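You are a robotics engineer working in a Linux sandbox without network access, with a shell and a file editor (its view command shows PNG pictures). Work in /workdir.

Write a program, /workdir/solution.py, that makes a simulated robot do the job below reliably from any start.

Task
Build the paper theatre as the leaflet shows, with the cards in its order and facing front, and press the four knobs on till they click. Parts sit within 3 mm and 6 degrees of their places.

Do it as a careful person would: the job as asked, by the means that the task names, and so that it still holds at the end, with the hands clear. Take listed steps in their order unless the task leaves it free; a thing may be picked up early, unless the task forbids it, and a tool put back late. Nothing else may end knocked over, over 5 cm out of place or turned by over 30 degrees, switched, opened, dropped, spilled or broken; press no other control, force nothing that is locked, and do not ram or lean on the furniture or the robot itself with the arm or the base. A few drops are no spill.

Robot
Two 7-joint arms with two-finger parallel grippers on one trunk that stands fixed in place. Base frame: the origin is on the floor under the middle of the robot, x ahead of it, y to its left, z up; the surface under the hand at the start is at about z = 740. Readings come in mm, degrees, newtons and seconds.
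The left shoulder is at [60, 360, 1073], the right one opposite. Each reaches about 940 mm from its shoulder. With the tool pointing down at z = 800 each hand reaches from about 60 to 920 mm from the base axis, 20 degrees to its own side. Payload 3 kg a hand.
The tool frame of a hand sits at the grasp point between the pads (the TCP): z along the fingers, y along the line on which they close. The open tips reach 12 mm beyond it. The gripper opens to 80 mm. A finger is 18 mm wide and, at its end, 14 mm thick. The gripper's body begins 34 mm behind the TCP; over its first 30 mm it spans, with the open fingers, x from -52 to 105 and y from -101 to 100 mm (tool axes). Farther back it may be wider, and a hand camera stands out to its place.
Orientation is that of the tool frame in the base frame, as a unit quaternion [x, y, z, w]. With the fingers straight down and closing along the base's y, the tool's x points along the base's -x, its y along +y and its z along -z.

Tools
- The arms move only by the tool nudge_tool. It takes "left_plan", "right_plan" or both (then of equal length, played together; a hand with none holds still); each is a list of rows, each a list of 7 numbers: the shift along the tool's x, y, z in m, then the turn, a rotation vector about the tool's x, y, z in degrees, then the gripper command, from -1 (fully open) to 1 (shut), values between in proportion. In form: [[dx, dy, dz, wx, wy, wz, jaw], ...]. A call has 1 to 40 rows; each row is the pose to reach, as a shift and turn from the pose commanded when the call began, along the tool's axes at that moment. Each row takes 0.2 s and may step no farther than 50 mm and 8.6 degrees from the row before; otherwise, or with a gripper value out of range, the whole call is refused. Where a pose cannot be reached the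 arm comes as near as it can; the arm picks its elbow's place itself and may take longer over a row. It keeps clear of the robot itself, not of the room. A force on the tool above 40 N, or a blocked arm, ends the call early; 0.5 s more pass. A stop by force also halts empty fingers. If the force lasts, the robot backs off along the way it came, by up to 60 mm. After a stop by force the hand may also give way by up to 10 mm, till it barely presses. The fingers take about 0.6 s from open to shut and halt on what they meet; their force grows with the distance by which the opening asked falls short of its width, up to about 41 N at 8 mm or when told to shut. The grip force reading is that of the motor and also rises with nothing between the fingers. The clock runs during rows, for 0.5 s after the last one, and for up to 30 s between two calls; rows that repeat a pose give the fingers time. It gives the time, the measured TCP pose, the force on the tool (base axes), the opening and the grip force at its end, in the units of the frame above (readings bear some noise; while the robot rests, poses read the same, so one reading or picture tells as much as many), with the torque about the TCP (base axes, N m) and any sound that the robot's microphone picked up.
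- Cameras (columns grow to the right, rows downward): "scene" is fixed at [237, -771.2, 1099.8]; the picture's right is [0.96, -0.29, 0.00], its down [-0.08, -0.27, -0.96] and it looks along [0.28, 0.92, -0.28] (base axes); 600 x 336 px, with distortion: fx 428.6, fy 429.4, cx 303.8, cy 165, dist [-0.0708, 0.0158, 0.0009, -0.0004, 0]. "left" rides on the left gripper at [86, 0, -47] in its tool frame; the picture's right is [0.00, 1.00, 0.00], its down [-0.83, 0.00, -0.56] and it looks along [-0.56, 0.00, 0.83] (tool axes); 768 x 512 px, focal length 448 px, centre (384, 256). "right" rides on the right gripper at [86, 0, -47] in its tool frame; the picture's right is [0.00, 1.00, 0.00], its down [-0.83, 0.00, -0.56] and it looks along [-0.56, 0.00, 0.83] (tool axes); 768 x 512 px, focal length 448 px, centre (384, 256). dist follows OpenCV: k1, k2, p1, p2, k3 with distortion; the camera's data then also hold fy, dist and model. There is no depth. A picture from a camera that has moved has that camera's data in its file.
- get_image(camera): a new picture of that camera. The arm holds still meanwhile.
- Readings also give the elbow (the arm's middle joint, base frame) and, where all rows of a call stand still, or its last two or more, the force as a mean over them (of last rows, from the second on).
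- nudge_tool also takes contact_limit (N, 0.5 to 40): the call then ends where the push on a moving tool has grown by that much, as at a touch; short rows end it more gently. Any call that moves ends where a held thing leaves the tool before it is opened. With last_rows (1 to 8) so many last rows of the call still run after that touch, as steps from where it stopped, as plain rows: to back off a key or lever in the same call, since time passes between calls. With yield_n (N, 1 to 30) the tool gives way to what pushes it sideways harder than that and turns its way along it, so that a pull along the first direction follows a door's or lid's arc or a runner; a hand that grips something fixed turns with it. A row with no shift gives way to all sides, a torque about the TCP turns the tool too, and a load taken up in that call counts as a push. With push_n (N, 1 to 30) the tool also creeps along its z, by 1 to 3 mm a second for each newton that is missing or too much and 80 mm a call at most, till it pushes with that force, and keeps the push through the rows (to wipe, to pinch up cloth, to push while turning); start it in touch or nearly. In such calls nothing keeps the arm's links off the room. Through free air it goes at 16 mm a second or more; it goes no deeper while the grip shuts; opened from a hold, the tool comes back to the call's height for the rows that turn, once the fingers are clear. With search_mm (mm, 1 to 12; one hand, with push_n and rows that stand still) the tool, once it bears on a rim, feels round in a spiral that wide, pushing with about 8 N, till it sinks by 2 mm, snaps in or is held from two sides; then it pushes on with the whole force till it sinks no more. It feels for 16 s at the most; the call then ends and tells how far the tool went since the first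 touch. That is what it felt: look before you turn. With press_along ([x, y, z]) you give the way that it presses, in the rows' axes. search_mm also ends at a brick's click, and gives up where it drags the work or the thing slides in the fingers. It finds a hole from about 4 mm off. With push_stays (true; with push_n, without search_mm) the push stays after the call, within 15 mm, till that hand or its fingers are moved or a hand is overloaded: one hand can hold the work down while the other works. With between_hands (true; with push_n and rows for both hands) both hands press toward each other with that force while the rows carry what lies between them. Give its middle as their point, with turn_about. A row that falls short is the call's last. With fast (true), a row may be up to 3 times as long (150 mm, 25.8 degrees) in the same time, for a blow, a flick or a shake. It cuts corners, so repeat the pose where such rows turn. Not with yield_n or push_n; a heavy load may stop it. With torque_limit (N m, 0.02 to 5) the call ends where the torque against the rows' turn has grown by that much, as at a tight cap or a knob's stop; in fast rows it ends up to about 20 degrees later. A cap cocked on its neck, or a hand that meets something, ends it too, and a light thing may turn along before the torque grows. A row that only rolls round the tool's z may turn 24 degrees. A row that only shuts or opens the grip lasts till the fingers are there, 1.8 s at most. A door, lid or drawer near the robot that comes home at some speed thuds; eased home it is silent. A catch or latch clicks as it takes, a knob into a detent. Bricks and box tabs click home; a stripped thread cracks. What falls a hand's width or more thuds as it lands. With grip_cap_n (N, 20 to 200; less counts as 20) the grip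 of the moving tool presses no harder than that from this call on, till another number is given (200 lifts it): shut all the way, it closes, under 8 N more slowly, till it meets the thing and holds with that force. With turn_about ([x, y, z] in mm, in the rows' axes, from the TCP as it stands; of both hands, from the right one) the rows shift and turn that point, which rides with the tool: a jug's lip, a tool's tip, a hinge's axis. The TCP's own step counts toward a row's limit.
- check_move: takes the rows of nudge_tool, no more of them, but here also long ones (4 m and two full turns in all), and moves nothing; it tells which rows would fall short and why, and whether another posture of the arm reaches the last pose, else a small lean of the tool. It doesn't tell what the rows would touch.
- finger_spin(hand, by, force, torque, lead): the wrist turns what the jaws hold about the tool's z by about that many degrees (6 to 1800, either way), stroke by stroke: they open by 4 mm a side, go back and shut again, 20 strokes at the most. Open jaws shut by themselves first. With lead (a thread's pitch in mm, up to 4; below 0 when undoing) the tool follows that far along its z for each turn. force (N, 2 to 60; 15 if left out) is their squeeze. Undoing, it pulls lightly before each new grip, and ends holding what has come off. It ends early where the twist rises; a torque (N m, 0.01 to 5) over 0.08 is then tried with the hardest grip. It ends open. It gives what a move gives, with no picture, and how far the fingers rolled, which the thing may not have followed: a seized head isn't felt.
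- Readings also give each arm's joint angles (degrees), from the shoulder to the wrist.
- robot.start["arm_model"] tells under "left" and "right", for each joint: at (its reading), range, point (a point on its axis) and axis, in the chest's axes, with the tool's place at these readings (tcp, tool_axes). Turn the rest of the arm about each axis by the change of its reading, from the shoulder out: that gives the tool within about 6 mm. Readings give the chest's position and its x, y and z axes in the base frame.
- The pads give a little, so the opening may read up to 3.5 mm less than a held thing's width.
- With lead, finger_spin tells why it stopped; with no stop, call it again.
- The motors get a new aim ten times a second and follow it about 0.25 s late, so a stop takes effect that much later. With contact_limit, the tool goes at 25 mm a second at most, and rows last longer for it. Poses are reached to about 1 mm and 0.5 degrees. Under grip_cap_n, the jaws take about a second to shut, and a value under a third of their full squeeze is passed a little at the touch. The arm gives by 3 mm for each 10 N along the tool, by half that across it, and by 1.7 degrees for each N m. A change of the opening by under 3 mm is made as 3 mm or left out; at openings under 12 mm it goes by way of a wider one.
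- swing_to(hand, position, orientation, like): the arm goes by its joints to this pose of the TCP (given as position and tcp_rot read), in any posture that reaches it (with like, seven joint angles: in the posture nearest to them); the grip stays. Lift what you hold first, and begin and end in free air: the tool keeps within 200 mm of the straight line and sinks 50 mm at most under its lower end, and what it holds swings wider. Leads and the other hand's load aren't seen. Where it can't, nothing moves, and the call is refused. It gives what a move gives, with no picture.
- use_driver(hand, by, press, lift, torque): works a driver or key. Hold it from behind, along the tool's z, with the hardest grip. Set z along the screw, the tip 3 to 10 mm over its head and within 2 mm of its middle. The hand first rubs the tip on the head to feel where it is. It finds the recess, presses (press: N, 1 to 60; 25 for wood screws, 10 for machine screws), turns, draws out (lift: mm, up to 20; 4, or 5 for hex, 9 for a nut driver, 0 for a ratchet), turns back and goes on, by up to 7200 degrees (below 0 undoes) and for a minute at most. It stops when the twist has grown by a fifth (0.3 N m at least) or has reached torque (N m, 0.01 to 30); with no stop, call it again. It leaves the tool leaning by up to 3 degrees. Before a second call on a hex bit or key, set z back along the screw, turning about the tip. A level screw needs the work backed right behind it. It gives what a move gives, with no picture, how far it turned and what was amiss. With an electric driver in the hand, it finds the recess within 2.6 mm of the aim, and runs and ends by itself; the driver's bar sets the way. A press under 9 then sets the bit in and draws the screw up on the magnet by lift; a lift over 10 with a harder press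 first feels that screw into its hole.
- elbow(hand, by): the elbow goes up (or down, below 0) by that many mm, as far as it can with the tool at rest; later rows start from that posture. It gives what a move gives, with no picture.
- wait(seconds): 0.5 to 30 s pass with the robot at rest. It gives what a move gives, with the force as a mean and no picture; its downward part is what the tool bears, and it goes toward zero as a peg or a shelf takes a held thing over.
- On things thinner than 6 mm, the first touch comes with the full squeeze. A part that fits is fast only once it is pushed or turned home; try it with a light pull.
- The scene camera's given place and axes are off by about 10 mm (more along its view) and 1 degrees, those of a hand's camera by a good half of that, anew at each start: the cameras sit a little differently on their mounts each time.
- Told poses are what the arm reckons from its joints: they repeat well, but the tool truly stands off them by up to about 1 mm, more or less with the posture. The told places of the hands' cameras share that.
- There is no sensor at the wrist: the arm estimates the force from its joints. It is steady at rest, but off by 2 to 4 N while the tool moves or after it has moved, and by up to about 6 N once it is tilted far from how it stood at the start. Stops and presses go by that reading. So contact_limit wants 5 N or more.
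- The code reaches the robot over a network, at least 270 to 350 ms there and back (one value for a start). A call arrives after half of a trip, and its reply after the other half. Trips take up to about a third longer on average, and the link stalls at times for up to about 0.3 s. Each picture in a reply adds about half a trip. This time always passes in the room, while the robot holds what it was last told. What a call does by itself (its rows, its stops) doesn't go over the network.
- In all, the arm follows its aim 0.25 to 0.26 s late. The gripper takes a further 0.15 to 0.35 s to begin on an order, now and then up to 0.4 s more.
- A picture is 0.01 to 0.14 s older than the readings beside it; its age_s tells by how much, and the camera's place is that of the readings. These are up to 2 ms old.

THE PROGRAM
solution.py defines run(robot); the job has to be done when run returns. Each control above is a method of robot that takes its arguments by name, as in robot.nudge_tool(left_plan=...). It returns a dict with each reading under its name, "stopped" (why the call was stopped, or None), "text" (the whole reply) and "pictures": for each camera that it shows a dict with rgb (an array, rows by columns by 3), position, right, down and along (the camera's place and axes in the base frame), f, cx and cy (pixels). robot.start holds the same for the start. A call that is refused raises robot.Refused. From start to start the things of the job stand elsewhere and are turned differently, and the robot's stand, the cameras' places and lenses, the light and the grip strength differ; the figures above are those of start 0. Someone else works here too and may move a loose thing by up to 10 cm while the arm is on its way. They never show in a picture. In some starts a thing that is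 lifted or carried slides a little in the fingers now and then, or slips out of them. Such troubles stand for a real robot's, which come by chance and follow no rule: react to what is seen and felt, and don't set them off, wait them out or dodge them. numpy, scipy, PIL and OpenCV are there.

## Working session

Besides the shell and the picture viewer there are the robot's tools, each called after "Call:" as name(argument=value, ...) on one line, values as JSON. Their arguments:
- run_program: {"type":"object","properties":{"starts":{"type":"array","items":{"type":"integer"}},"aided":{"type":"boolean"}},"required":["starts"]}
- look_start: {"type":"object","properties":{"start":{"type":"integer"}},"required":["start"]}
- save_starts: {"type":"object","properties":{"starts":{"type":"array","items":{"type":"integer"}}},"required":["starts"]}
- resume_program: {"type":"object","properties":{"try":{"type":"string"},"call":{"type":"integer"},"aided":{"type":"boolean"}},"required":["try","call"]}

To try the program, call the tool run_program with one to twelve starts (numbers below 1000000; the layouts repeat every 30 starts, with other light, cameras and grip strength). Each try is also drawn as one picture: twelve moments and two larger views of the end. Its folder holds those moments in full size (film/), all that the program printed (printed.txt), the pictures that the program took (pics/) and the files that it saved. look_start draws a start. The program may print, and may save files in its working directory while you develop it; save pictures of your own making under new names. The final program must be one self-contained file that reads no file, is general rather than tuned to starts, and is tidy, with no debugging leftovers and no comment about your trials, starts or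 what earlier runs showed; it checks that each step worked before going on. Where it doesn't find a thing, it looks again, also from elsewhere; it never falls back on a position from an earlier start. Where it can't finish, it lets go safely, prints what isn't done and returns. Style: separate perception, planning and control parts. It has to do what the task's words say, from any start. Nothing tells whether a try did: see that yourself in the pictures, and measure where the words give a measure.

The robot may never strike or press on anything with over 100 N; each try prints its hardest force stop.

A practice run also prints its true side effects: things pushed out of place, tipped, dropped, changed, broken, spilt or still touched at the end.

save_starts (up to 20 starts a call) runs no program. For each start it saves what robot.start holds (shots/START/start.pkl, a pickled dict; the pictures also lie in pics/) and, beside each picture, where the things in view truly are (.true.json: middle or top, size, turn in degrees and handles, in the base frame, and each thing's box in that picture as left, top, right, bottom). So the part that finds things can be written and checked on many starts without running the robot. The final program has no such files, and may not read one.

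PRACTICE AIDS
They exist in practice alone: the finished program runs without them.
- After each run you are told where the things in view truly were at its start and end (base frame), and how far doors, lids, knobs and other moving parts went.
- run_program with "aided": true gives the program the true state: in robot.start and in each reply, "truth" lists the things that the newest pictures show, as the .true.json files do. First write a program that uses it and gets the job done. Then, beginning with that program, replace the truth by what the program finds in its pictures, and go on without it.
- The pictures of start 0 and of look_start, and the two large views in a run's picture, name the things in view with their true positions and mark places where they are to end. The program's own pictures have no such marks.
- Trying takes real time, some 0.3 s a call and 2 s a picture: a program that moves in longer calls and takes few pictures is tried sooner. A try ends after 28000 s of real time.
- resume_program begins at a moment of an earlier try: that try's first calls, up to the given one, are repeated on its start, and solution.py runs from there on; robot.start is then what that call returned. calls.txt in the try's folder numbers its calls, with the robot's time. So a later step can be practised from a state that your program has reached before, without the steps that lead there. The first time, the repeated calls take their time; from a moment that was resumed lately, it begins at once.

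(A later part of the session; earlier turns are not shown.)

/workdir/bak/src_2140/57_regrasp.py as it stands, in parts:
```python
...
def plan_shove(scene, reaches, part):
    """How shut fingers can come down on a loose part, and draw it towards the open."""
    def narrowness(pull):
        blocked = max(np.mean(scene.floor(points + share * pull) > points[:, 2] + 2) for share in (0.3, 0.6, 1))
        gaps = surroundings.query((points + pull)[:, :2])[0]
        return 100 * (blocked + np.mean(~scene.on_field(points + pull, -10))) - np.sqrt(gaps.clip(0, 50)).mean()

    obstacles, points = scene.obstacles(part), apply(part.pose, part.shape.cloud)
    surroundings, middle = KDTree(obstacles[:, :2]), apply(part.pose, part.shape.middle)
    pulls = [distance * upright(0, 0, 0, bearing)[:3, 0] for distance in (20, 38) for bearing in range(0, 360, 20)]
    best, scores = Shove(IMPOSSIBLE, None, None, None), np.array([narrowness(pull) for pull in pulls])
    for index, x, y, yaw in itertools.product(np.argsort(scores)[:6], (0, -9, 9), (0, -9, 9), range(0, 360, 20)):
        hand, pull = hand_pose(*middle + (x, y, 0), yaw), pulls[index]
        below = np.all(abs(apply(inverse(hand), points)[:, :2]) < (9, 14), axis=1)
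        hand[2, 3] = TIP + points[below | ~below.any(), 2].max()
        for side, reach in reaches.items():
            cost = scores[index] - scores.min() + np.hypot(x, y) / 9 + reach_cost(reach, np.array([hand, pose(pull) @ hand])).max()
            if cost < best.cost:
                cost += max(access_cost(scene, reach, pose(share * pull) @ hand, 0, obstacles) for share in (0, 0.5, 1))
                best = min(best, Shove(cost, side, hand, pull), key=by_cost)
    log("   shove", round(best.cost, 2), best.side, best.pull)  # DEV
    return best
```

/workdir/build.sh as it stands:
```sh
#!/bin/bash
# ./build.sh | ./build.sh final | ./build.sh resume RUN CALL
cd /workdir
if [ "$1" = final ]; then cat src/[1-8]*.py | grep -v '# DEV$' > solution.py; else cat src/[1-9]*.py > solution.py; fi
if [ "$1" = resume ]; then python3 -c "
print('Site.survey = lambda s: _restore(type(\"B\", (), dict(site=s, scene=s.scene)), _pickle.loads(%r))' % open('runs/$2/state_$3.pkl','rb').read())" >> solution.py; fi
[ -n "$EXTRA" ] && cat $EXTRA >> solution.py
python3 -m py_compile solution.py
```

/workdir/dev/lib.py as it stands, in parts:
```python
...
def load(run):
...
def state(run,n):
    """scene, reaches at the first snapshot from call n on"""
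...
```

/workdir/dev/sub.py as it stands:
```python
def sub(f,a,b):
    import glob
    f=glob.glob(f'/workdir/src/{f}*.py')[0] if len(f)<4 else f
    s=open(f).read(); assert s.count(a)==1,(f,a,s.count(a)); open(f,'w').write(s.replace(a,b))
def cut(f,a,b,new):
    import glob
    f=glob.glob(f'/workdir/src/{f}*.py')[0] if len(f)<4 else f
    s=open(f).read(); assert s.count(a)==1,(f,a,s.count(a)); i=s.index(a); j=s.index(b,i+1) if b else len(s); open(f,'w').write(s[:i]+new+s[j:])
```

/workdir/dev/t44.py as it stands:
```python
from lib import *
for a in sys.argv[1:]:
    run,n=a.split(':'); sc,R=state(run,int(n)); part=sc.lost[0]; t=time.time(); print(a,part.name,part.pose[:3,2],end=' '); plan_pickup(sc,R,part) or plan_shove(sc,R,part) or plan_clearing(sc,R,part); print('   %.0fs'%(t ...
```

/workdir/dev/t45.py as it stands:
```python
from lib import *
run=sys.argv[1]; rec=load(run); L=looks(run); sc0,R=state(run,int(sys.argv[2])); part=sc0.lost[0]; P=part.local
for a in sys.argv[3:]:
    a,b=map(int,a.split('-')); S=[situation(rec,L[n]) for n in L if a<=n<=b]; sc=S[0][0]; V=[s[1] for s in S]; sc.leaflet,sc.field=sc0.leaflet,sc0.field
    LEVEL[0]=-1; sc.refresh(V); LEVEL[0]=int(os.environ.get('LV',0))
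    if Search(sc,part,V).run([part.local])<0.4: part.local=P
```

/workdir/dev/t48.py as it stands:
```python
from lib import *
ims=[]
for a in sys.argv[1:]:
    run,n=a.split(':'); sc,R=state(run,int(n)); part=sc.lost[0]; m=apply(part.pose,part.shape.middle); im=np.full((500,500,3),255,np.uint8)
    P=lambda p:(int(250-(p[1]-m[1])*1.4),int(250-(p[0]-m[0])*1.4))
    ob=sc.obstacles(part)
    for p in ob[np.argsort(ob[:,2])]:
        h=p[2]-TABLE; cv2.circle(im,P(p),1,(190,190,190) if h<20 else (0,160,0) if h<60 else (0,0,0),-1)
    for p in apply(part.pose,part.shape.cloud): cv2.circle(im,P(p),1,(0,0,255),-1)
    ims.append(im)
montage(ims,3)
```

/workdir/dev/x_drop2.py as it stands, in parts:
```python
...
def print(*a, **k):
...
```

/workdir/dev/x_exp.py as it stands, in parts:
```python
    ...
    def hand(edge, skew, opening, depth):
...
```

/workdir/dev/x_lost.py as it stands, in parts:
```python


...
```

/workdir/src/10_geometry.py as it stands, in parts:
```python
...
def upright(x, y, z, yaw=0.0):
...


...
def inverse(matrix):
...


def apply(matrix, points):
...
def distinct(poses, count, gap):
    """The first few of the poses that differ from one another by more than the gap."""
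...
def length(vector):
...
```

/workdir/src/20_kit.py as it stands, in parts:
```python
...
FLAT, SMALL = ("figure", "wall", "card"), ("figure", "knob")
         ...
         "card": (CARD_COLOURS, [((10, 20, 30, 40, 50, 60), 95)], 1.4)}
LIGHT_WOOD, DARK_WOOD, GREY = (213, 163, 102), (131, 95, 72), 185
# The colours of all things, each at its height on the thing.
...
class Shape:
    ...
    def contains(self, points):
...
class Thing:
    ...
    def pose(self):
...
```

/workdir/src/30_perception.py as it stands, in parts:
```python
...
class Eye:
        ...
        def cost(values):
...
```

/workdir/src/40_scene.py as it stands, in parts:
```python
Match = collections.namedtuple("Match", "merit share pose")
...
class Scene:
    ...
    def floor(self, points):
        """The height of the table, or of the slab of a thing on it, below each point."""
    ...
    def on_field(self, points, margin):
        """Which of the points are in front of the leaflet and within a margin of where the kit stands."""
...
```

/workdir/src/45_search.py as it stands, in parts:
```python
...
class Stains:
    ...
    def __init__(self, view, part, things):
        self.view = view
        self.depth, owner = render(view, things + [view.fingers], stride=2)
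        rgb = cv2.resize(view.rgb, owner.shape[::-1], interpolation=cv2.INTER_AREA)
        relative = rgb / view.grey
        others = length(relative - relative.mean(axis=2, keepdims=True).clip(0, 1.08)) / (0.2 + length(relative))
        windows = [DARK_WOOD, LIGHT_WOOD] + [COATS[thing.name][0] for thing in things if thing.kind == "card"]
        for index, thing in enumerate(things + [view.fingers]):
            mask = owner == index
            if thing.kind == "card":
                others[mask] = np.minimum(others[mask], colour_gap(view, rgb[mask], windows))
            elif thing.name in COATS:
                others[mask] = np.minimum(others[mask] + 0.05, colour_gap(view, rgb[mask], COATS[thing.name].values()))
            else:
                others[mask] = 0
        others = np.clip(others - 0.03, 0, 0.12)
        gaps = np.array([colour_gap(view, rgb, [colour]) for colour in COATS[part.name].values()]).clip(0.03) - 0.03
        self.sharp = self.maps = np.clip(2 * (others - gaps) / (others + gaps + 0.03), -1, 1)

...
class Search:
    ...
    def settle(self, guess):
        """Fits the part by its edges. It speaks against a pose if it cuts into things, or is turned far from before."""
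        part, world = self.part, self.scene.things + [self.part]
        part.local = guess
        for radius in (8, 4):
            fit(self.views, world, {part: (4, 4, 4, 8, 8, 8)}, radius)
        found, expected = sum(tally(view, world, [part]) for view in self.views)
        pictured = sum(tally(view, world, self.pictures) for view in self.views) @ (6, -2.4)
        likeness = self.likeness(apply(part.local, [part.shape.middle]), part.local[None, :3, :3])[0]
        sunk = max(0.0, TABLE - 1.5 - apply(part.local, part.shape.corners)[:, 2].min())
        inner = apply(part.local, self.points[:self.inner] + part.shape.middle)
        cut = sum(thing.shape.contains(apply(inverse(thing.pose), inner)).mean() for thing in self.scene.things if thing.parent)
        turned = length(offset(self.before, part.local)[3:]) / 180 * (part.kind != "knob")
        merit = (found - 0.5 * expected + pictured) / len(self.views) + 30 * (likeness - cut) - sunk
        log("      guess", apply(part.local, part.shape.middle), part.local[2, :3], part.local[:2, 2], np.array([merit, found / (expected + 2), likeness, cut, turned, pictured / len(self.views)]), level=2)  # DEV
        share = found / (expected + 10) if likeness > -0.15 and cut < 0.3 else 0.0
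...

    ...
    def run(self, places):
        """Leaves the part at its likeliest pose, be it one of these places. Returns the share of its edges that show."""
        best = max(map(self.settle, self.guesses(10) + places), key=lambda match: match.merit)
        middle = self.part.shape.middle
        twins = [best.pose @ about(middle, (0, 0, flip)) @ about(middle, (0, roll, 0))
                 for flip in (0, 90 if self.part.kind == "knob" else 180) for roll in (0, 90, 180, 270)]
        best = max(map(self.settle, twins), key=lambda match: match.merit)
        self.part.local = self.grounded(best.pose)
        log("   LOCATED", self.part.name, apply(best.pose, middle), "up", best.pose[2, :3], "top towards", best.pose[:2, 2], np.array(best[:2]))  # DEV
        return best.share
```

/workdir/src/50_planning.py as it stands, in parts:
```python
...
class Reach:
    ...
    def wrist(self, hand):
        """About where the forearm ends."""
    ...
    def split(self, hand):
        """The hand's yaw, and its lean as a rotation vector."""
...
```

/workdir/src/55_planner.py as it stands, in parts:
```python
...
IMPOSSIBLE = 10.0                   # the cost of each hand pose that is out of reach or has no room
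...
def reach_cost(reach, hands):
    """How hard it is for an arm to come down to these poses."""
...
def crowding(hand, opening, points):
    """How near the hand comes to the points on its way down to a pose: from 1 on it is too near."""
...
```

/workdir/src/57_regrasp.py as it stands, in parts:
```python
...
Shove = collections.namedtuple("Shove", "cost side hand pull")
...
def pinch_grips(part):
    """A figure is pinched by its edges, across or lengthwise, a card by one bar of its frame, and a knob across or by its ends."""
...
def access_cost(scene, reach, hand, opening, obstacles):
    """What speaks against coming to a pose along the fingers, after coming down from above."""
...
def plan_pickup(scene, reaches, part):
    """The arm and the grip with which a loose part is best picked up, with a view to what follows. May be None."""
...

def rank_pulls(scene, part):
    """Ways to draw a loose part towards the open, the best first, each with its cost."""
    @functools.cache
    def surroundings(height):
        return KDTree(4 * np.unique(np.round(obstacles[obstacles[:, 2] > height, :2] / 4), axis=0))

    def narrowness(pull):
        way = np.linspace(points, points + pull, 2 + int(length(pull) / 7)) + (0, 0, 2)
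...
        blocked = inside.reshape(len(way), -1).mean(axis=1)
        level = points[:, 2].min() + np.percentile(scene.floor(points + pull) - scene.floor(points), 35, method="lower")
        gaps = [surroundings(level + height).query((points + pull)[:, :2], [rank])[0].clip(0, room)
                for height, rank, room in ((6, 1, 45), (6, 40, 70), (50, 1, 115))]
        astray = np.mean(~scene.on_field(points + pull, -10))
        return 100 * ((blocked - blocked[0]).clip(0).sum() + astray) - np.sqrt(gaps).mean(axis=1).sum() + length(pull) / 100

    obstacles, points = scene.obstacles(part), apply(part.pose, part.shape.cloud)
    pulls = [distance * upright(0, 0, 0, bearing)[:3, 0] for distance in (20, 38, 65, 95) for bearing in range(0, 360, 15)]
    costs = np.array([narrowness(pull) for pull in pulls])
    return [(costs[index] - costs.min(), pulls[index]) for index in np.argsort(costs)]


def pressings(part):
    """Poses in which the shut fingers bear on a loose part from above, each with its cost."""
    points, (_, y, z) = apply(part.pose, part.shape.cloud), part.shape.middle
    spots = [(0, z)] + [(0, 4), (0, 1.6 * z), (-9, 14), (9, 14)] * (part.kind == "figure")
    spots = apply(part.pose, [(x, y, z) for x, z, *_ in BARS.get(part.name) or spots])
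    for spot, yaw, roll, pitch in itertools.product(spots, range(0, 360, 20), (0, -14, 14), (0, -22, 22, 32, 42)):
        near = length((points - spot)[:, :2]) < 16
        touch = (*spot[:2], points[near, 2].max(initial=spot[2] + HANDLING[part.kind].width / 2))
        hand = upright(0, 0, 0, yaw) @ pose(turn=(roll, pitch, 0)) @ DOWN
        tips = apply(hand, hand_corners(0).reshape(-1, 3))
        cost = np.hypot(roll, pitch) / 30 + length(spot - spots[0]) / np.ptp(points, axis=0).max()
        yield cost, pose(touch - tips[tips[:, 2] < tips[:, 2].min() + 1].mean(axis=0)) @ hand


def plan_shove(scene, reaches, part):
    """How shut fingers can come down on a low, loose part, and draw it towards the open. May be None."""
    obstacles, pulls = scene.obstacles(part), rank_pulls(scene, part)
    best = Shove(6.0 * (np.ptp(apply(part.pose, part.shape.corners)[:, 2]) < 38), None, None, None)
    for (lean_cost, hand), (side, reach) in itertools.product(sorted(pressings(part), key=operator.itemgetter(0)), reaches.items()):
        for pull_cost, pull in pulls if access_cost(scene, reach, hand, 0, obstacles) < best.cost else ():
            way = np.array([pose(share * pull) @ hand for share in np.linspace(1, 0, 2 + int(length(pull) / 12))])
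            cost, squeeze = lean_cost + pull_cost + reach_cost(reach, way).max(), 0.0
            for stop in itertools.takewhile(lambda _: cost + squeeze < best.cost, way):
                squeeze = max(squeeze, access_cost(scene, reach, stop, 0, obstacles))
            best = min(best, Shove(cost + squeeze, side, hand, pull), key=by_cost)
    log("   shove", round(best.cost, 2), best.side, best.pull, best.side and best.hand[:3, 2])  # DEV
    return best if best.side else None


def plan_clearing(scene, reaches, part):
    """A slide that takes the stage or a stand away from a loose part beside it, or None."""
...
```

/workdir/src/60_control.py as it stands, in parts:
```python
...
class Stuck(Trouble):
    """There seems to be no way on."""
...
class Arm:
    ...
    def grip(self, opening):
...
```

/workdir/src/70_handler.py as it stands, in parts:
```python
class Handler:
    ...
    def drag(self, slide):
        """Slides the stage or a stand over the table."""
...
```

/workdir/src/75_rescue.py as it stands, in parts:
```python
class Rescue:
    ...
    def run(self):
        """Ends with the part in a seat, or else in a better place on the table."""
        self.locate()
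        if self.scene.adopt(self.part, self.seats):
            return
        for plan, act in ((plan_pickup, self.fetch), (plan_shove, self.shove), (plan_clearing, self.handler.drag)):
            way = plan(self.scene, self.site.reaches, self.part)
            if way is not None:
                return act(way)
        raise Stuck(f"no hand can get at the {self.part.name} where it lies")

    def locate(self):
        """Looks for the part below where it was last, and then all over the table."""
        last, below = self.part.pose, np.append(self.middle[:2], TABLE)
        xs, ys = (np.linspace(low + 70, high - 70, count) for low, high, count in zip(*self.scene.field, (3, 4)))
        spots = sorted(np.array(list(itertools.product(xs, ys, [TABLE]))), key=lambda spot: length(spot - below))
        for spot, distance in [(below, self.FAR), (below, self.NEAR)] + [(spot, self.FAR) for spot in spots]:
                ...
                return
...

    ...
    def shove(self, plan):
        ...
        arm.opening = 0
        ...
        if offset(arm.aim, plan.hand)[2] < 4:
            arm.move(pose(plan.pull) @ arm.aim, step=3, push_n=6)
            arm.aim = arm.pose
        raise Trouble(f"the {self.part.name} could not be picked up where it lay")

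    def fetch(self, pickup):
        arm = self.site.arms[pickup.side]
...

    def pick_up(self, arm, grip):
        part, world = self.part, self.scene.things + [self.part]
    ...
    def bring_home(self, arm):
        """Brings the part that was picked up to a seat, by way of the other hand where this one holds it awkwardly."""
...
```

```bash
cd /workdir/dev; cat > e.py <<'E'
from sub import *
cut('57','def rank_pulls(scene, part):','def pressings','''def rank_pulls(scene, part):
    """Ways to draw a loose part towards the open, the best first, each with its cost."""
    @functools.cache
    def surroundings(height):
        return KDTree(4 * np.unique(np.round(obstacles[obstacles[:, 2] > height, :2] / 4), axis=0))

    def hindrance(pull):
        way = np.linspace(points, points + pull, 2 + int(length(pull) / 7)) + (0, 0, 2)
        inside = sum(thing.shape.contains(apply(inverse(thing.pose), np.vstack(way))) for thing in scene.things)
        blocked = inside.reshape(len(way), -1).mean(axis=1)
        return 100 * ((blocked - blocked[0]).clip(0).sum() + np.mean(~scene.on_field(way[-1], -10))) + length(pull) / 100

    def narrowness(pull):
        shift = pull + (0, 0, np.percentile(scene.floor(points + pull) - scene.floor(points), 35, method="lower"))
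        moved = points + shift
        gaps = [surroundings(moved[:, 2].min() + height).query(moved[:, :2], [rank])[0].clip(0, room)
                for height, rank, room in ((6, 1, 45), (6, 40, 70), (50, 1, 115))]
        open_ways = (hand for hand in pinches if crowding(pose(shift) @ hand, 50, obstacles) < 0.5)
        return -np.sqrt(gaps).mean(axis=1).sum() - len(list(itertools.islice(open_ways, 3)))

    obstacles, points = scene.obstacles(part), apply(part.pose, part.shape.cloud)
    pinches = [part.pose @ grip.approach for grip in pinch_grips(part) if part.kind in SMALL]
    pinches = distinct([hand for hand in pinches[::-1] if hand[2, 2] < -0.93], 40, 15)
    pulls = [distance * upright(0, 0, 0, bearing)[:3, 0] for distance in (20, 38, 65, 95) for bearing in range(0, 360, 15)]
    costs = np.array([hindrance(pull) + narrowness(pull) for pull in pulls])
    return [(costs[index] - costs.min(), pulls[index]) for index in np.argsort(costs)]


''')
E
python3 e.py;  python3 t44.py 033_start15:47 033_start15:72 032_start8:114 032_start11:490  2>&1 | grep -v pickup; cd ..;  EXTRA=dev/x_lost.py ./build.sh resume 032_start8 114
```

```text
[0]    shove 0.4 right [-32.91  19.     0.  ] [ 0.  0. -1.]
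   10s
[0]    shove 0.05 left [  5.18 -19.32   0.  ] [ 0.  0. -1.]
   12s
[0]    shove 3.41 left [-82.27 -47.5    0.  ] [ 0.52  0.23 -0.82]
   9s
[0]    shove 0.01 right [17.32 10.    0.  ] [ 0.  0. -1.]
   10s
```

Call:
resume_program(try="032_start8", call=114)

```text
start 8: the program ran to its end; ended at 384 s after 41 calls; force stops 0; side effects: none; picture: runs/034_start8/film.png
truly, at the start (base frame, mm): theatre stage middle [620.0, -73.0, 809.0], turned -12.0 degrees; side wall middle [750.0, -299.0, 801.0], turned -100.0 degrees; side wall middle [738.0, -367.0, 801.0], turned 80.0 degrees; sky card middle [755.0, 172.0, 795.0], turned -89.0 degrees; cloud card middle [548.0, 169.0, 795.0], turned -89.0 degrees; mountain card middle [672.0, 171.0, 795.0], turned -89.0 degrees; hill card middle [506.0, 168.0, 795.0], turned -89.0 degrees; lake card middle [632.0, 170.0, 795.0], turned -89.0 degrees; meadow card middle [713.0, 171.0, 795.0], turned -89.0 degrees; curtain card middle [590.0, 169.0, 795.0], turned -89.0 degrees; theatre roof middle [577.0, -289.0, 760.0], turned -85.0 degrees; tree figure middle [457.0, -92.0, 771.0], turned -98.0 degrees; house figure middle [473.0, 17.0, 767.0], turned -98.0 degrees; boat figure middle [465.0, -38.0, 769.0], turned -98.0 degrees; roof knob middle [441.0, -255.0, 759.0], turned -79.0 degrees; roof knob middle [449.0, -299.0, 759.0], turned -79.0 degrees
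truly, at the end (base frame, mm): theatre stage middle [610.0, -98.0, 809.0], turned -1.0 degrees; side wall middle [750.0, -299.0, 801.0], turned -100.0 degrees; side wall middle [738.0, -367.0, 801.0], turned 80.0 degrees; sky card middle [755.0, 172.0, 795.0], turned -89.0 degrees; cloud card middle [548.0, 169.0, 795.0], turned -89.0 degrees; mountain card middle [672.0, 171.0, 795.0], turned -89.0 degrees; hill card middle [506.0, 168.0, 795.0], turned -89.0 degrees; lake card middle [632.0, 170.0, 795.0], turned -89.0 degrees; meadow card middle [713.0, 171.0, 795.0], turned -89.0 degrees; curtain card middle [590.0, 169.0, 795.0], turned -89.0 degrees; theatre roof middle [577.0, -289.0, 760.0], turned -85.0 degrees; tree figure middle [557.0, -159.0, 775.0], turned -1.0 degrees; house figure middle [527.0, -60.0, 760.0], turned -92.0 degrees; boat figure middle [465.0, -38.0, 769.0], turned -98.0 degrees; roof knob middle [441.0, -255.0, 759.0], turned -79.0 degrees; roof knob middle [449.0, -299.0, 759.0], turned -79.0 degrees
Setback: no hand can get at the house where it lies.
Setback: no hand can get at the house where it lies.
Not done: house, boat, wall, wall, sky, cloud, mountain, hill, lake, meadow, curtain, roof, knob, knob, knob, knob
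real 124 cpu 43
```

```bash
cd /workdir; grep -v "follow\|then" runs/034_start8/log.txt | cut -c1-190 | head; cd dev; cat > t47.py <<'E'
from lib import *
for a in sys.argv[1:]:
    run,n=a.split(':'); sc,R=state(run,int(n)); part=sc.lost[0]; ob=sc.obstacles(part); out=[]
    print([(round(c,1),p[:2].round().tolist()) for c,p in rank_pulls(sc,part)[:14]])
    for c,h in pressings(part):
        for side,r in R.items():
            w=r.wrist(h)
            out.append((round(c+access_cost(sc,r,h,0,ob)+reach_cost(r,h),1),round(c,1),side,h[:3,2].round(2),round(float(reach_cost(r,h)),1)))
    out.sort(key=lambda o:o[0]); print(a)
    for o in out[:6]: print('  ',*o)
E
python3 t47.py 034_start8:10 | sed 's/np.float64//g'; python3 t48.py 034_start8:10 033_start15:47
```

```text
[8]    LOCATED house [527.8  -61.08 760.75] up [-0.03  1.   -0.04] top towards [-1.    0.03] [7.98 0.76]
[16]    LOCATED house [528.36 -60.91 759.95] up [-0.  1. -0.] top towards [-1.    0.03] [20.97  0.84]
[16]    pickup inf None
[16]    shove 6.0 None None None
[16] TROUBLE no hand can get at the house where it lies
[24]    LOCATED house [763.38 155.3  779.32] up [-0.16  0.14 -0.98] top towards [-0.18  0.11] [7.48 0.  ]
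[32]    LOCATED house [528.36 -60.74 759.67] up [-0.  1.  0.] top towards [-1.    0.03] [10.6   0.86]
[40]    LOCATED house [528.37 -60.89 760.24] up [-0.01  1.   -0.02] top towards [-1.    0.04] [20.84  0.82]
[40]    pickup inf None
[40]    shove 6.0 None None None
[((0.0), [92.0, -25.0]), ((0.6), [63.0, -17.0]), ((2.1), [-82.0, -48.0]), ((2.2), [37.0, -10.0]), ((2.3), [95.0, 0.0]), ((2.3), [33.0, -19.0]), ((2.8), [65.0, 0.0]), ((3.1), [63.0, 17.0]), ((3.1), [56.0, -33.0]), ((3.2), [82.0, -48.0]), ((3.3), [92.0, 25.0]), ((3.5), [-17.0, -10.0]), ((3.8), [67.0, -67.0]), ((3.9), [48.0, 82.0])]
034_start8:10
   2.2 1.5 left [-0.53  0.   -0.85] 0.0
   2.2 1.5 right [-0.53  0.   -0.85] 0.0
   12.1 0.0 right [ 0.  0. -1.] 0.0
   12.1 0.0 right [ 0.  0. -1.] 0.0
   12.1 0.0 right [ 0.  0. -1.] 0.0
   12.1 0.0 right [ 0.  0. -1.] 0.0
```

View /tmp/m.png

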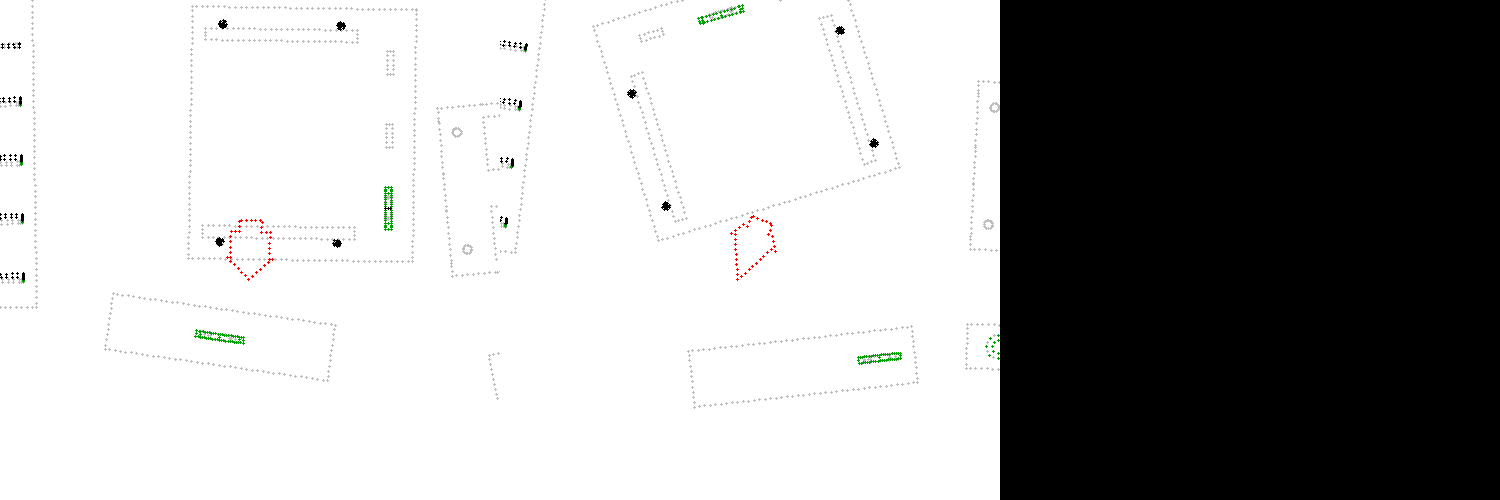

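```bash
cd /workdir/dev; cat > e.py <<'E'
from sub import *
cut('75','        for plan, act in ((plan_pickup','    def locate','''        situation = self.scene, self.site.reaches, self.part
        pickup = plan_pickup(*situation)
        if pickup:
            self.pick_up(self.site.arms[pickup.side], pickup.grip)
            self.bring_home(self.site.arms[pickup.side])
            return
        shove = plan_shove(*situation)
        slide = shove.cost > 3 and plan_clearing(*situation)
        if slide:
            self.handler.drag(slide)
        elif shove.side:
            self.shove(shove)
        else:
            raise Stuck(f"no hand can get at the {self.part.name} where it lies")

''')
cut('75','    def fetch(self, pickup):','    def pick_up','')
sub('57','''    return best if best.side else None
''','''    return best
''')
sub('57',''' towards the open. May be None."""''',''' towards the open."""''')
sub('57','''    obstacles, pulls = scene.obstacles(part), rank_pulls(scene, part)
    best = Shove(6.0 * (np.ptp(apply(part.pose, part.shape.corners)[:, 2]) < 38), None, None, None)
''','''    best, obstacles = Shove(IMPOSSIBLE, None, None, None), scene.obstacles(part)
    pulls = rank_pulls(scene, part) if np.ptp(apply(part.pose, part.shape.corners)[:, 2]) < 38 else []
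''')
E
python3 e.py; sed -i 's/plan_shove(sc,R,part) or plan_clearing/plan_shove(sc,R,part).cost>3 and plan_clearing/' t44.py; python3 t44.py 034_start8:10;  cd ..;  EXTRA=dev/x_lost.py ./build.sh resume 032_start8 114
```

```text
034_start8:10 house [-1.    0.03 -0.  ] [0]    pickup inf None
[0]    shove 7.62 right [ 14.14 -14.14   0.  ] [-0.53  0.   -0.85]
   9s
```

Call:
resume_program(try="032_start8", call=114)

```text
start 8: the program ran to its end; ended at 1029 s after 276 calls; force stops 1, the hardest at 40 N; side effects: none; picture: runs/035_start8/film.png
truly, at the start (base frame, mm): theatre stage middle [620.0, -73.0, 809.0], turned -12.0 degrees; side wall middle [750.0, -299.0, 801.0], turned -100.0 degrees; side wall middle [738.0, -367.0, 801.0], turned 80.0 degrees; sky card middle [755.0, 172.0, 795.0], turned -89.0 degrees; cloud card middle [548.0, 169.0, 795.0], turned -89.0 degrees; mountain card middle [672.0, 171.0, 795.0], turned -89.0 degrees; hill card middle [506.0, 168.0, 795.0], turned -89.0 degrees; lake card middle [632.0, 170.0, 795.0], turned -89.0 degrees; meadow card middle [713.0, 171.0, 795.0], turned -89.0 degrees; curtain card middle [590.0, 169.0, 795.0], turned -89.0 degrees; theatre roof middle [577.0, -289.0, 760.0], turned -85.0 degrees; tree figure middle [457.0, -92.0, 771.0], turned -98.0 degrees; house figure middle [473.0, 17.0, 767.0], turned -98.0 degrees; boat figure middle [465.0, -38.0, 769.0], turned -98.0 degrees; roof knob middle [441.0, -255.0, 759.0], turned -79.0 degrees; roof knob middle [449.0, -299.0, 759.0], turned -79.0 degrees
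truly, at the end (base frame, mm): theatre stage middle [631.0, -106.0, 809.0], turned -1.0 degrees; side wall middle [750.0, -299.0, 801.0], turned -100.0 degrees; side wall middle [738.0, -367.0, 801.0], turned 80.0 degrees; sky card middle [755.0, 172.0, 795.0], turned -89.0 degrees; cloud card middle [548.0, 169.0, 795.0], turned -89.0 degrees; mountain card middle [672.0, 171.0, 795.0], turned -89.0 degrees; hill card middle [506.0, 168.0, 795.0], turned -89.0 degrees; lake card middle [632.0, 170.0, 795.0], turned -89.0 degrees; meadow card middle [713.0, 171.0, 795.0], turned -89.0 degrees; curtain card middle [590.0, 169.0, 795.0], turned -89.0 degrees; theatre roof middle [577.0, -289.0, 760.0], turned -85.0 degrees; tree figure middle [577.0, -167.0, 775.0], turned -1.0 degrees; house figure middle [629.0, -168.0, 771.0], turned 179.0 degrees; boat figure middle [465.0, -38.0, 769.0], turned -98.0 degrees; roof knob middle [441.0, -255.0, 759.0], turned -79.0 degrees; roof knob middle [449.0, -299.0, 759.0], turned -79.0 degrees
Setback: the house could not be picked up where it lay.
Setback: the house could not be picked up where it lay.
Setback: the house could not be picked up where it lay.
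Setback: the house could not be picked up where it lay.
Setback: the house could not be picked up where it lay.
Not done: boat, wall, wall, sky, cloud, mountain, hill, lake, meadow, curtain, roof, knob, knob, knob, knob
real 712 cpu 141
```

```bash
cd /workdir; grep  "LOCATED\|shove\|pickup\|!!\|SET" runs/035_start8/log.txt | cut -c1-170 | head -40; cat dev/rr.py
```

```text
[8]    LOCATED house [527.79 -61.15 760.44] up [-0.01  1.   -0.05] top towards [-1.    0.03] [11.14  0.78]
[16]    LOCATED house [528.17 -61.03 760.21] up [ 0.01 -1.   -0.01] top towards [-1.    0.04] [20.87  0.83]
[16]    pickup inf None
[16]    shove 7.63 right [ 17.32 -10.     0.  ] [-0.53  0.   -0.85]
[31]    LOCATED house [747.33 163.5  784.62] up [ 0.75  0.36 -0.56] top towards [0.2 0.8] [0.82 0.42]
[40]    LOCATED house [758.46 163.88 780.55] up [ 0.06 -0.04  1.  ] top towards [0.04 0.06] [8.23 0.51]
[50]    LOCATED house [ 652.1  -113.02  746.83] up [-0.24 -0.96 -0.13] top towards [-0.42 -0.9 ] [3.91 0.  ]
[59]    LOCATED house [ 562.59 -160.54  749.65] up [-0.23 -0.97  0.08] top towards [-0.99 -0.08] [4.62 0.  ]
[67]    LOCATED house [762.49 183.73 766.97] up [-0.04  0.32  0.95] top towards [0.32 0.06] [4.6  0.23]
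[77]    LOCATED house [541.28 -68.12 759.62] up [ 0.03 -1.   -0.01] top towards [-1.    0.03] [18.41  0.83]
[85]    LOCATED house [541.27 -68.1  759.91] up [-0.  1.  0.] top towards [-1.    0.02] [16.26  0.85]
[85]    pickup inf None
[85]    shove 8.1 right [ 10.   -17.32   0.  ] [-0.53  0.   -0.85]
[100]    LOCATED house [762.78 159.86 772.14] up [ 0.14  0.27 -0.95] top towards [-0.19 -0.24] [2.89 0.39]
[108]    LOCATED house [548.35 -82.   759.98] up [-0.  1.  0.] top towards [-1.    0.02] [19.9   0.85]
[116]    LOCATED house [548.28 -82.11 759.95] up [-0.01  1.   -0.  ] top towards [-1.    0.02] [20.92  0.86]
[116]    pickup inf None
[116]    shove 3.74 right [38.  0.  0.] [-0.37  0.   -0.93]
[131]    LOCATED house [763.11 159.05 766.07] up [-0.12 -0.28 -0.95] top towards [-0.24 -0.19] [6.13 0.23]
[139]    LOCATED house [582.79 -81.79 759.57] up [-0.01  1.   -0.  ] top towards [-1.    0.04] [11.09  0.86]
[147]    LOCATED house [582.69 -81.76 759.77] up [0. 1. 0.] top towards [-1.    0.05] [27.38  0.84]
[147]    pickup inf None
[147]    shove 2.57 right [ 14.14 -14.14   0.  ] [-0.37  0.   -0.93]
[151]    !! stopped in row 7 (right hand): the force on the tool passed its limit at 40 N (the readings are from after the stop); the commanded pose is now the measured o
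[161]    LOCATED house [590.03 -90.53 752.13] up [0.03 1.   0.08] top towards [-0.99 -0.12] [10.29  0.  ]
[169]    LOCATED house [590.55 -90.16 759.71] up [ 0.    1.   -0.01] top towards [-1.    0.05] [20.06  0.85]
[177]    LOCATED house [590.7  -90.31 759.82] up [-0.01  1.   -0.  ] top towards [-1.    0.05] [15.56  0.88]
[177]    pickup inf None
[177]    shove 1.21 right [20.  0.  0.] [-0.37  0.   -0.93]
[192]    LOCATED house [762.39 152.21 775.26] up [-1.   -0.02  0.02] top towards [ 0.36 -0.93] [1.36 0.29]
[200]    LOCATED house [607.66 -88.33 759.47] up [-0.  1. -0.] top towards [-1.    0.05] [22.28  0.89]
[208]    LOCATED house [607.74 -88.25 759.55] up [-0.01  1.    0.  ] top towards [-1.    0.04] [20.25  0.86]
[208]    pickup 5.14 ('left', array([  0.  ,  11.5 , -11.  ,  69.28, -69.28,  69.28]), 0, 46)
from lib import *
rec=load(sys.argv[1]); s=sys.argv[2]
for i in range(int(sys.argv[3]),int(sys.argv[4])+1):
    n,kw,r=rec[i]
    if s+'_position' in r: P=kw.get(s+'_plan',[[0]*7]); print(i,len(P),(np.array(P[-1][:3])*1000).round(1),round(40-40*P[-1][6]),'->',np.array(r[s+'_position']),r[s+'_width'],np.array(r[s+'_contact_force']),(r['stopped'] or '')[15:70])
```

```bash
cd /workdir/dev; python3 rr.py 035_start8 right 148 153;  python3 rr.py 035_start8 right 117 121; python3 rr.py 035_start8 right 179 182; cat > t52.py <<'E'
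from lib import *
rec=load(sys.argv[1])
for i in map(int,sys.argv[2:]): print(i,{k:v for k,v in rec[i][1].items() if 'plan' not in k},rec[i][2]['time_s'],rec[i][2]['text'][:330].replace('\n',' | '))
E
python3 t52.py 035_start8 150 151 119 120; python3 rr.py 032_start6 left 457 460
```

```text
148 30 [-49.5  -1.7  47.4] 0 -> [577.4 -81.6 912.9] 0.0 [-1.5 -1.   1.4] 
149 34 [-53.2  -0.  131.6] 0 -> [578.6 -80.7 776.9] 0.0 [-2.5  0.6  1.4] 33 (right hand): the force on the tool changed by as mu
150 1 [ 0.2  0.  -0.5] 0 -> [578.6 -80.7 776.9] 0.0 [-2.6  0.7  1.4] 
151 7 [-13.1 -14.1  -5.3] 0 -> [586.2 -88.1 776.9] 0.0 [-3.3  1.2  1.7] 7 (right hand): the force on the tool passed its limit 
152 1 [0. 0. 0.] 18 -> [586.3 -88.5 777. ] 17.9 [-2.7  0.6  0.3] 
153 8 [  50.8    0.5 -126.5] 18 -> [585.8 -88.6 913.3] 17.9 [-3.8 -0.1 -0.3] 
117 30 [-33.4   4.9  47.2] 0 -> [560.2 -82.3 913.2] 0.0 [-1.5  0.5  0.8] 
118 34 [-53.2   0.  131.6] 0 -> [561.4 -81.7 776.8] 0.0 [-2.4 -1.   0.5] 34 (right hand): the force on the tool changed by as mu
119 1 [ 0.2  0.  -0.5] 0 -> [560.2 -81.9 777. ] 0.0 [-3.2 -0.7  0.2] 
120 13 [-35.2   0.  -14.2] 0 -> [596.3 -81.  776.5] 0.0 [-7.4 -1.1 12.1] 
121 1 [0. 0. 0.] 18 -> [596.3 -81.4 776.7] 17.9 [-3.2  0.4 -0.2] 
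179 34 [-53.2   0.  131.6] 0 -> [574.3 -89.  776.5] 0.0 [-2.9 -1.6  2.3] 34 (right hand): the force on the tool changed by as mu
180 1 [ 0.2  0.  -0.5] 0 -> [573.2 -89.1 776.7] 0.0 [-3.3 -0.5  1.2] 
181 7 [-18.5   0.   -7.5] 0 -> [590.8 -87.1 776.3] 0.0 [-6.6 -0.3 10.2] 
182 1 [0. 0. 0.] 18 -> [590.9 -87.  776.6] 17.9 [-1.6  0.   0.8] 
150 {} 703.2 time_s: 703.2 | left_position: [380.4, 559.7, 1059.8] | left_tcp_rot: [0.002, 1.0, 0.002, -0.001] | left_contact_force: [0.7, 1.2, -0.4] | left_ft_torque: [-0.02, -0.09, -0.1] | left_width: 79.7 | left_grip_force: 0.0 | left_joint angles: [-29.6, -29.5, -2.1, 149.7, -1.5, 59.9, -30.9] | left_elbow: [-14.9, 321.0, 1389.1] | right_position: [578.6,
151 {'push_n': 6} 705.3 time_s: 705.3 | left_position: [380.3, 559.7, 1059.8] | left_tcp_rot: [0.002, 1.0, 0.002, -0.001] | left_contact_force: [-0.2, 1.5, -0.2] | left_ft_torque: [-0.06, -0.13, -0.12] | left_width: 79.7 | left_grip_force: 0.1 | left_joint angles: [-29.6, -29.5, -2.1, 149.7, -1.5, 59.9, -30.9] | left_elbow: [-14.9, 321.0, 1389.1] | right_position: [586.
119 {} 615.2 time_s: 615.2 | left_position: [380.4, 559.7, 1059.8] | left_tcp_rot: [0.002, 1.0, 0.002, -0.001] | left_contact_force: [0.7, -0.3, 1.6] | left_ft_torque: [0.18, -0.02, 0.02] | left_width: 79.7 | left_grip_force: 0.1 | left_joint angles: [-29.7, -29.5, -2.1, 149.7, -1.4, 59.9, -30.9] | left_elbow: [-15.0, 320.9, 1388.9] | right_position: [560.2, 
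120 {'push_n': 6} 618.7 time_s: 618.7 | left_position: [380.1, 559.7, 1060.0] | left_tcp_rot: [0.002, 1.0, 0.002, -0.001] | left_contact_force: [0.8, 0.1, 1.8] | left_ft_torque: [0.13, 0.02, 0.02] | left_width: 79.7 | left_grip_force: 0.1 | left_joint angles: [-29.7, -29.5, -2.1, 149.7, -1.4, 59.9, -30.9] | left_elbow: [-15.0, 320.9, 1388.9] | right_position: [596.3, -8
457 34 [  0.    0.  141.3] 0 -> [638.  216.2 769.5] 0.0 [2.  0.5 1.8] 34 (left hand): the force on the tool changed by as muc
458 1 [ 0.   0.  -0.5] 0 -> [638.1 216.2 769.5] 0.0 [0.8 0.9 4.6] 
459 7 [-18.8   6.8   0. ] 0 -> [642.1 213.2 769.4] 0.0 [ 0.5 -0.1  0.8] 3 (left hand): the force on the tool passed its limit a
460 1 [0. 0. 0.] 18 -> [642.3 213.1 769.5] 18.0 [0.7 0.5 0.7] 
```

```bash
cd /workdir/dev; cat > e.py <<'E'
from sub import *
sub('75','''step=3, push_n=6)
            arm.aim = arm.pose
''','''step=3, push_n=6, contact_limit=18)
            arm.aim = arm.pose
            self.part.local = pose((arm.aim - plan.hand)[:3, 3] * (1, 1, 0)) @ self.part.local
''')
sub('20','''LIGHT_WOOD, DARK_WOOD, GREY = (213, 163, 102), (131, 95, 72), 185''','''LIGHT_WOOD, DARK_WOOD, LOW_SKY, GREY = (213, 163, 102), (131, 95, 72), (225, 170, 55), 185''')
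sub('45','[DARK_WOOD, LIGHT_WOOD]','[DARK_WOOD, LIGHT_WOOD, LOW_SKY]')
sub('45','''        return Match(merit - turned * (20 if part.kind == "card" else 1), share, part.local)''','''        return Match(merit - turned * (20 if part.kind == "card" else 1) - 10 * (not share), share, part.local)''')
E
python3 e.py; python3 t45.py 035_start8 20 22-31 32-40;  python3 t45.py 034_start8 16 17-24; cd ..; EXTRA=dev/x_lost.py ./build.sh resume 032_start10 63; (cd dev; python3 t38.py > /tmp/t38.txt 2>&1 &)
```

```text
[0]    LOCATED house [542.36 -59.35 744.4 ] up [-0.05  1.    0.01] top towards [ 1.   -0.06] [-0.95  0.47]
[0]    LOCATED house [535.95 -53.6  779.54] up [ 0.33 -0.23  0.92] top towards [-0.31 -0.25] [0.68 0.45]
[0]    LOCATED house [528.06 -61.02 760.02] up [-0.02  1.   -0.01] top towards [-1.    0.03] [-4.82  0.  ]
```

Call:
resume_program(try="032_start10", call=63)

```text
start 10: the program ran to its end; ended at 375 s after 84 calls; force stops 0; side effects: none; picture: runs/036_start10/film.png
truly, at the start (base frame, mm): theatre stage middle [557.0, 38.0, 809.0], turned -14.0 degrees; side wall middle [632.0, -152.0, 801.0], turned -69.0 degrees; side wall middle [657.0, -217.0, 801.0], turned 111.0 degrees; sky card middle [649.0, 280.0, 795.0], turned -85.0 degrees; cloud card middle [443.0, 262.0, 795.0], turned -85.0 degrees; mountain card middle [567.0, 273.0, 795.0], turned -85.0 degrees; hill card middle [401.0, 258.0, 795.0], turned -85.0 degrees; lake card middle [526.0, 269.0, 795.0], turned -85.0 degrees; meadow card middle [607.0, 276.0, 795.0], turned -85.0 degrees; curtain card middle [485.0, 266.0, 795.0], turned -85.0 degrees; theatre roof middle [473.0, -188.0, 760.0], turned -85.0 degrees; tree figure middle [345.0, 21.0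, 771.0], turned -108.0 degrees; house figure middle [380.0, 125.0, 767.0], turned -108.0 degrees; boat figure middle [363.0, 73.0, 769.0], turned -108.0 degrees; roof knob middle [360.0, -98.0, 759.0], turned -98.0 degrees; roof knob middle [354.0, -143.0, 759.0], turned -98.0 degrees
truly, at the end (base frame, mm): theatre stage middle [626.0, 40.0, 809.0], turned -13.0 degrees; side wall middle [632.0, -152.0, 801.0], turned -69.0 degrees; side wall middle [657.0, -217.0, 801.0], turned 111.0 degrees; sky card middle [649.0, 280.0, 795.0], turned -85.0 degrees; cloud card middle [443.0, 262.0, 795.0], turned -85.0 degrees; mountain card middle [567.0, 273.0, 795.0], turned -85.0 degrees; hill card middle [401.0, 258.0, 795.0], turned -85.0 degrees; lake card middle [526.0, 269.0, 795.0], turned -85.0 degrees; meadow card middle [607.0, 276.0, 795.0], turned -85.0 degrees; curtain card middle [485.0, 266.0, 795.0], turned -85.0 degrees; theatre roof middle [473.0, -188.0, 760.0], turned -85.0 degrees; tree figure middle [345.0, 21.0, 771.0], turned -108.0 degrees; house figure middle [612.0, -20.0, 771.0], turned -12.0 degrees; boat figure middle [363.0, 73.0, 769.0], turned -108.0 degrees; roof knob middle [360.0, -98.0, 759.0], turned -98.0 degrees; roof knob middle [354.0, -143.0, 759.0], turned -98.0 degrees
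Not done: tree, boat, wall, wall, sky, cloud, mountain, hill, lake, meadow, curtain, roof, knob, knob, knob, knob
real 200 cpu 28
```

```bash
cd /workdir; grep  "LOCATED\|shove\|pickup\|!!\|SET\|clearing\|SLIDE\|GOAL" runs/036_start10/log.txt | cut -c1-170 | head -40; cat /tmp/t38.txt
```

```text
[8]    LOCATED house [458.51 117.75 742.09] up [ 0.01  1.   -0.  ] top towards [0.24 0.97] [31.42  0.84]
[16]    LOCATED house [458.64 117.37 742.59] up [-0.  1. -0.] top towards [0.24 0.97] [39.15  0.9 ]
[16]    pickup inf None
[16]    shove 10.0 None None None
[16]    clearing -1.96 stage [67.13 19.23  0.01 -0.    0.    1.62]
[16] SLIDE stage post left 0.02 [67.13 19.23  0.01 -0.    0.    1.62]
[34]    LOCATED house [458.53 117.62 741.98] up [ 0.    1.   -0.01] top towards [0.24 0.97] [33.22  0.89]
[42]    LOCATED house [458.54 117.35 742.3 ] up [ 0.02  1.   -0.01] top towards [0.24 0.97] [39.56  0.9 ]
[42]    pickup 6.42 ('right', array([  0.  ,  11.5 , -11.  ,  69.28, -69.28,  69.28]), 0, 46)
[73]    GOAL 0.02 stage [ -0.08   0.   -45.02   0.     0.     0.  ]
0knob 0 | 4v 0.87 err 1 tilt 0 3s | 4v 0.84 err 1 tilt 0 3s
0house 0 | 4v 0.83 err 1 tilt 0 3s | 4v 0.85 err 1 tilt 0 3s
0wall 7 | 4v 0.52 err 24 tilt 93 4s | 4v 0.41 err 29 tilt 94 4s
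0lake 18 | 4v 0.87 err 1 tilt 18 3s | 4v 0.86 err 1 tilt 18 3s
0cloud 90 | 4v 0.91 err 0 tilt 90 3s | 4v 0.93 err 1 tilt 90 3s
12knob 0 | 4v 0.83 err 1 tilt 0 3s | 4v 0.82 err 1 tilt 0 3s
12house 3 | 4v 0.80 err 0 tilt 0 3s | 4v 0.84 err 0 tilt 0 3s
12boat 0 | 4v 0.35 err 421 tilt 60 3s | 4v 0.80 err 0 tilt 0 3s
12wall 39 | 4v 0.80 err 1 tilt 39 4s | 4v 0.79 err 1 tilt 39 4s
12cloud 4 | 4v 0.60 err 2 tilt 2 3s | 4v 0.88 err 2 tilt 4 3s
12hill 90 | 4v 0.85 err 1 tilt 90 3s | 4v 0.86 err 1 tilt 90 3s
2knob 130 | 4v 0.77 err 2 tilt 130 3s | 4v 0.80 err 2 tilt 133 3s
2house 90 | 4v 0.86 err 2 tilt 90 3s | 4v 0.87 err 2 tilt 90 3s
2tree 90 | 4v 0.86 err 2 tilt 90 3s | 4v 0.88 err 2 tilt 90 3s
2wall 86 | 4v 0.90 err 2 tilt 86 4s
2meadow 1 | 4v 0.90 err 2 tilt 1 3s | 4v 0.91 err 2 tilt 1 3s
2mountain 28 | 4v 0.87 err 2 tilt 28 2s | 4v 0.89 err 3 tilt 28 3s
3knob 0 | 4v 0.84 err 5 tilt 180 3s | 4v 0.88 err 2 tilt 0 3s
3tree 108 | 4v 0.81 err 1 tilt 107 3s | 4v 0.85 err 1 tilt 108 3s
3boat 95 | 4v 0.83 err 3 tilt 95 3s | 4v 0.77 err 3 tilt 91 3s
3wall 3 | 4v 0.85 err 2 tilt 2 4s | 4v 0.77 err 2 tilt 3 4s
3lake 4 | 4v 0.91 err 2 tilt 4 3s | 4v 0.84 err 2 tilt 4 3s
3curtain 16 | 4v 0.89 err 2 tilt 15 3s | 4v 0.82 err 2 tilt 15 3s
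4knob 0 | 4v 0.87 err 3 tilt 0 3s | 4v 0.88 err 2 tilt 0 3s
4tree 63 | 4v 0.88 err 1 tilt 63 3s | 4v 0.87 err 2 tilt 62 3s
4house 0 | 4v 0.83 err 2 tilt 0 3s | 4v 0.88 err 2 tilt 0 3s
4wall 7 | 4v 0.64 err 27 tilt 154 4s | 4v 0.59 err 27 tilt 156 4s
4curtain 4 | 4v 0.86 err 3 tilt 4 3s | 4v 0.88 err 3 tilt 4 3s
4lake 28 | 4v 0.68 err 3 tilt 29 3s | 4v 0.89 err 2 tilt 28 3s
9knob 0 | 4v 0.84 err 2 tilt 0 3s | 4v 0.80 err 2 tilt 0 3s
9boat 90 | 4v 0.80 err 2 tilt 90 3s | 4v 0.80 err 2 tilt 90 3s
9tree 114 | 4v 0.85 err 2 tilt 114 3s | 4v 0.89 err 2 tilt 114 3s
9wall 81 | 4v 0.82 err 2 tilt 81 4s | 4v 0.84 err 2 tilt 81 4s
9curtain 4 | 4v 0.87 err 2 tilt 4 3s | 4v 0.87 err 2 tilt 4 3s
9hill 76 | 4v 0.84 err 2 tilt 76 3s | 4v 0.88 err 2 tilt 76 3s
```

```bash
cd /workdir/dev; LV=2 python3 t38.py '^4wall' '^0wall' | cut -c1-150 | awk '/LOCATED|wall/ || NR%21==11 || NR%21==12'
```

```text
[0]    follow wall stand 0.8 [-0.18 -0.09  0.87  0.1  -0.15  0.02]
[0]       guess [ 628.78 -177.28  799.49] [-0.99 -0.1  -0.07] [ 0.94 -0.32] [-6.32  0.35  0.15  0.    0.96  0.  ]
[0]       guess [ 634.08 -173.01  799.69] [0.03 0.39 0.92] [0.12 0.37] [-1.09  0.47  0.08  0.08  0.12  0.  ]
[0]    LOCATED wall [ 631.89 -169.91  802.43] up [-0.93  0.37 -0.05] top towards [-0.97  0.23] [7.51 0.52]
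[0]    follow wall stand 0.79 [-0.16  0.33  0.35  0.05  0.01 -0.08]
[0]       then 0.79 [-0.16  0.33  0.35  0.05  0.01 -0.08]
[0]       guess [ 626.8  -172.21  796.44] [-0.93 -0.35  0.08] [ 0.99 -0.12] [-9.19  0.35  0.07  0.    0.95  0.  ]
[0]       guess [ 625.65 -171.74  799.67] [-0.07 -0.35 -0.94] [ 0.03 -0.35] [-9.91  0.32  0.12  0.    0.89  0.  ]
[0]    LOCATED wall [ 628.39 -173.57  796.94] up [-0.92  0.38 -0.07] top towards [-0.99  0.13] [-0.75  0.41]
0wall 7 | 4v 0.52 err 24 tilt 93 4s | 4v 0.41 err 29 tilt 94 4s
[0]    follow wall stand 0.79 [-0.01  0.37  0.22  0.05 -0.1   0.02]
[0]       guess [ 670.91 -366.54  788.96] [-0.75  0.66  0.03] [-0.97  0.23] [-6.53  0.28  0.14  0.15  0.54  0.  ]
[0]       guess [ 673.64 -366.76  801.07] [0.86 0.51 0.03] [ 0.97 -0.25] [4.55 0.58 0.19 0.15 0.51 0.  ]
[0]    LOCATED wall [ 672.07 -369.48  805.97] up [ 0.    0.44 -0.9 ] top towards [-0.11 -0.43] [12.84  0.64]
[0]    follow wall stand 0.71 [-0.1   0.54  1.17  0.05 -0.1   0.12]
[0]    try wall stand [ 669.8  -387.49] -105 0.77
[0]    try wall stand [ 671.8  -387.49] -105 0.77
[0]    try wall stand [ 661.8  -385.49] -103 0.63
[0]    try wall stand [ 669.8  -387.49] -115 0.77
[0]    try wall stand [ 683.8  -391.49] -107 0.58
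[0]    try wall stand [ 679.8  -361.49] -105 0.0
[0]    try wall stand [ 679.8  -387.49] -97 0.58
[0]       guess [ 672.34 -369.08  812.12] [-0.   -0.42 -0.91] [-0.11 -0.41] [-11.42   0.39   0.03   0.     1.     0.  ]
[0]       guess [ 674.1  -369.33  811.19] [ 0.9  -0.44 -0.01] [-0.97  0.25] [-14.69   0.36   0.03   0.     1.     0.  ]
[0]    LOCATED wall [ 672.16 -369.95  810.89] up [ 0.    0.41 -0.91] top towards [-0.1 -0.4] [7.35 0.59]
4wall 7 | 4v 0.64 err 27 tilt 154 4s | 4v 0.59 err 27 tilt 156 4s
```

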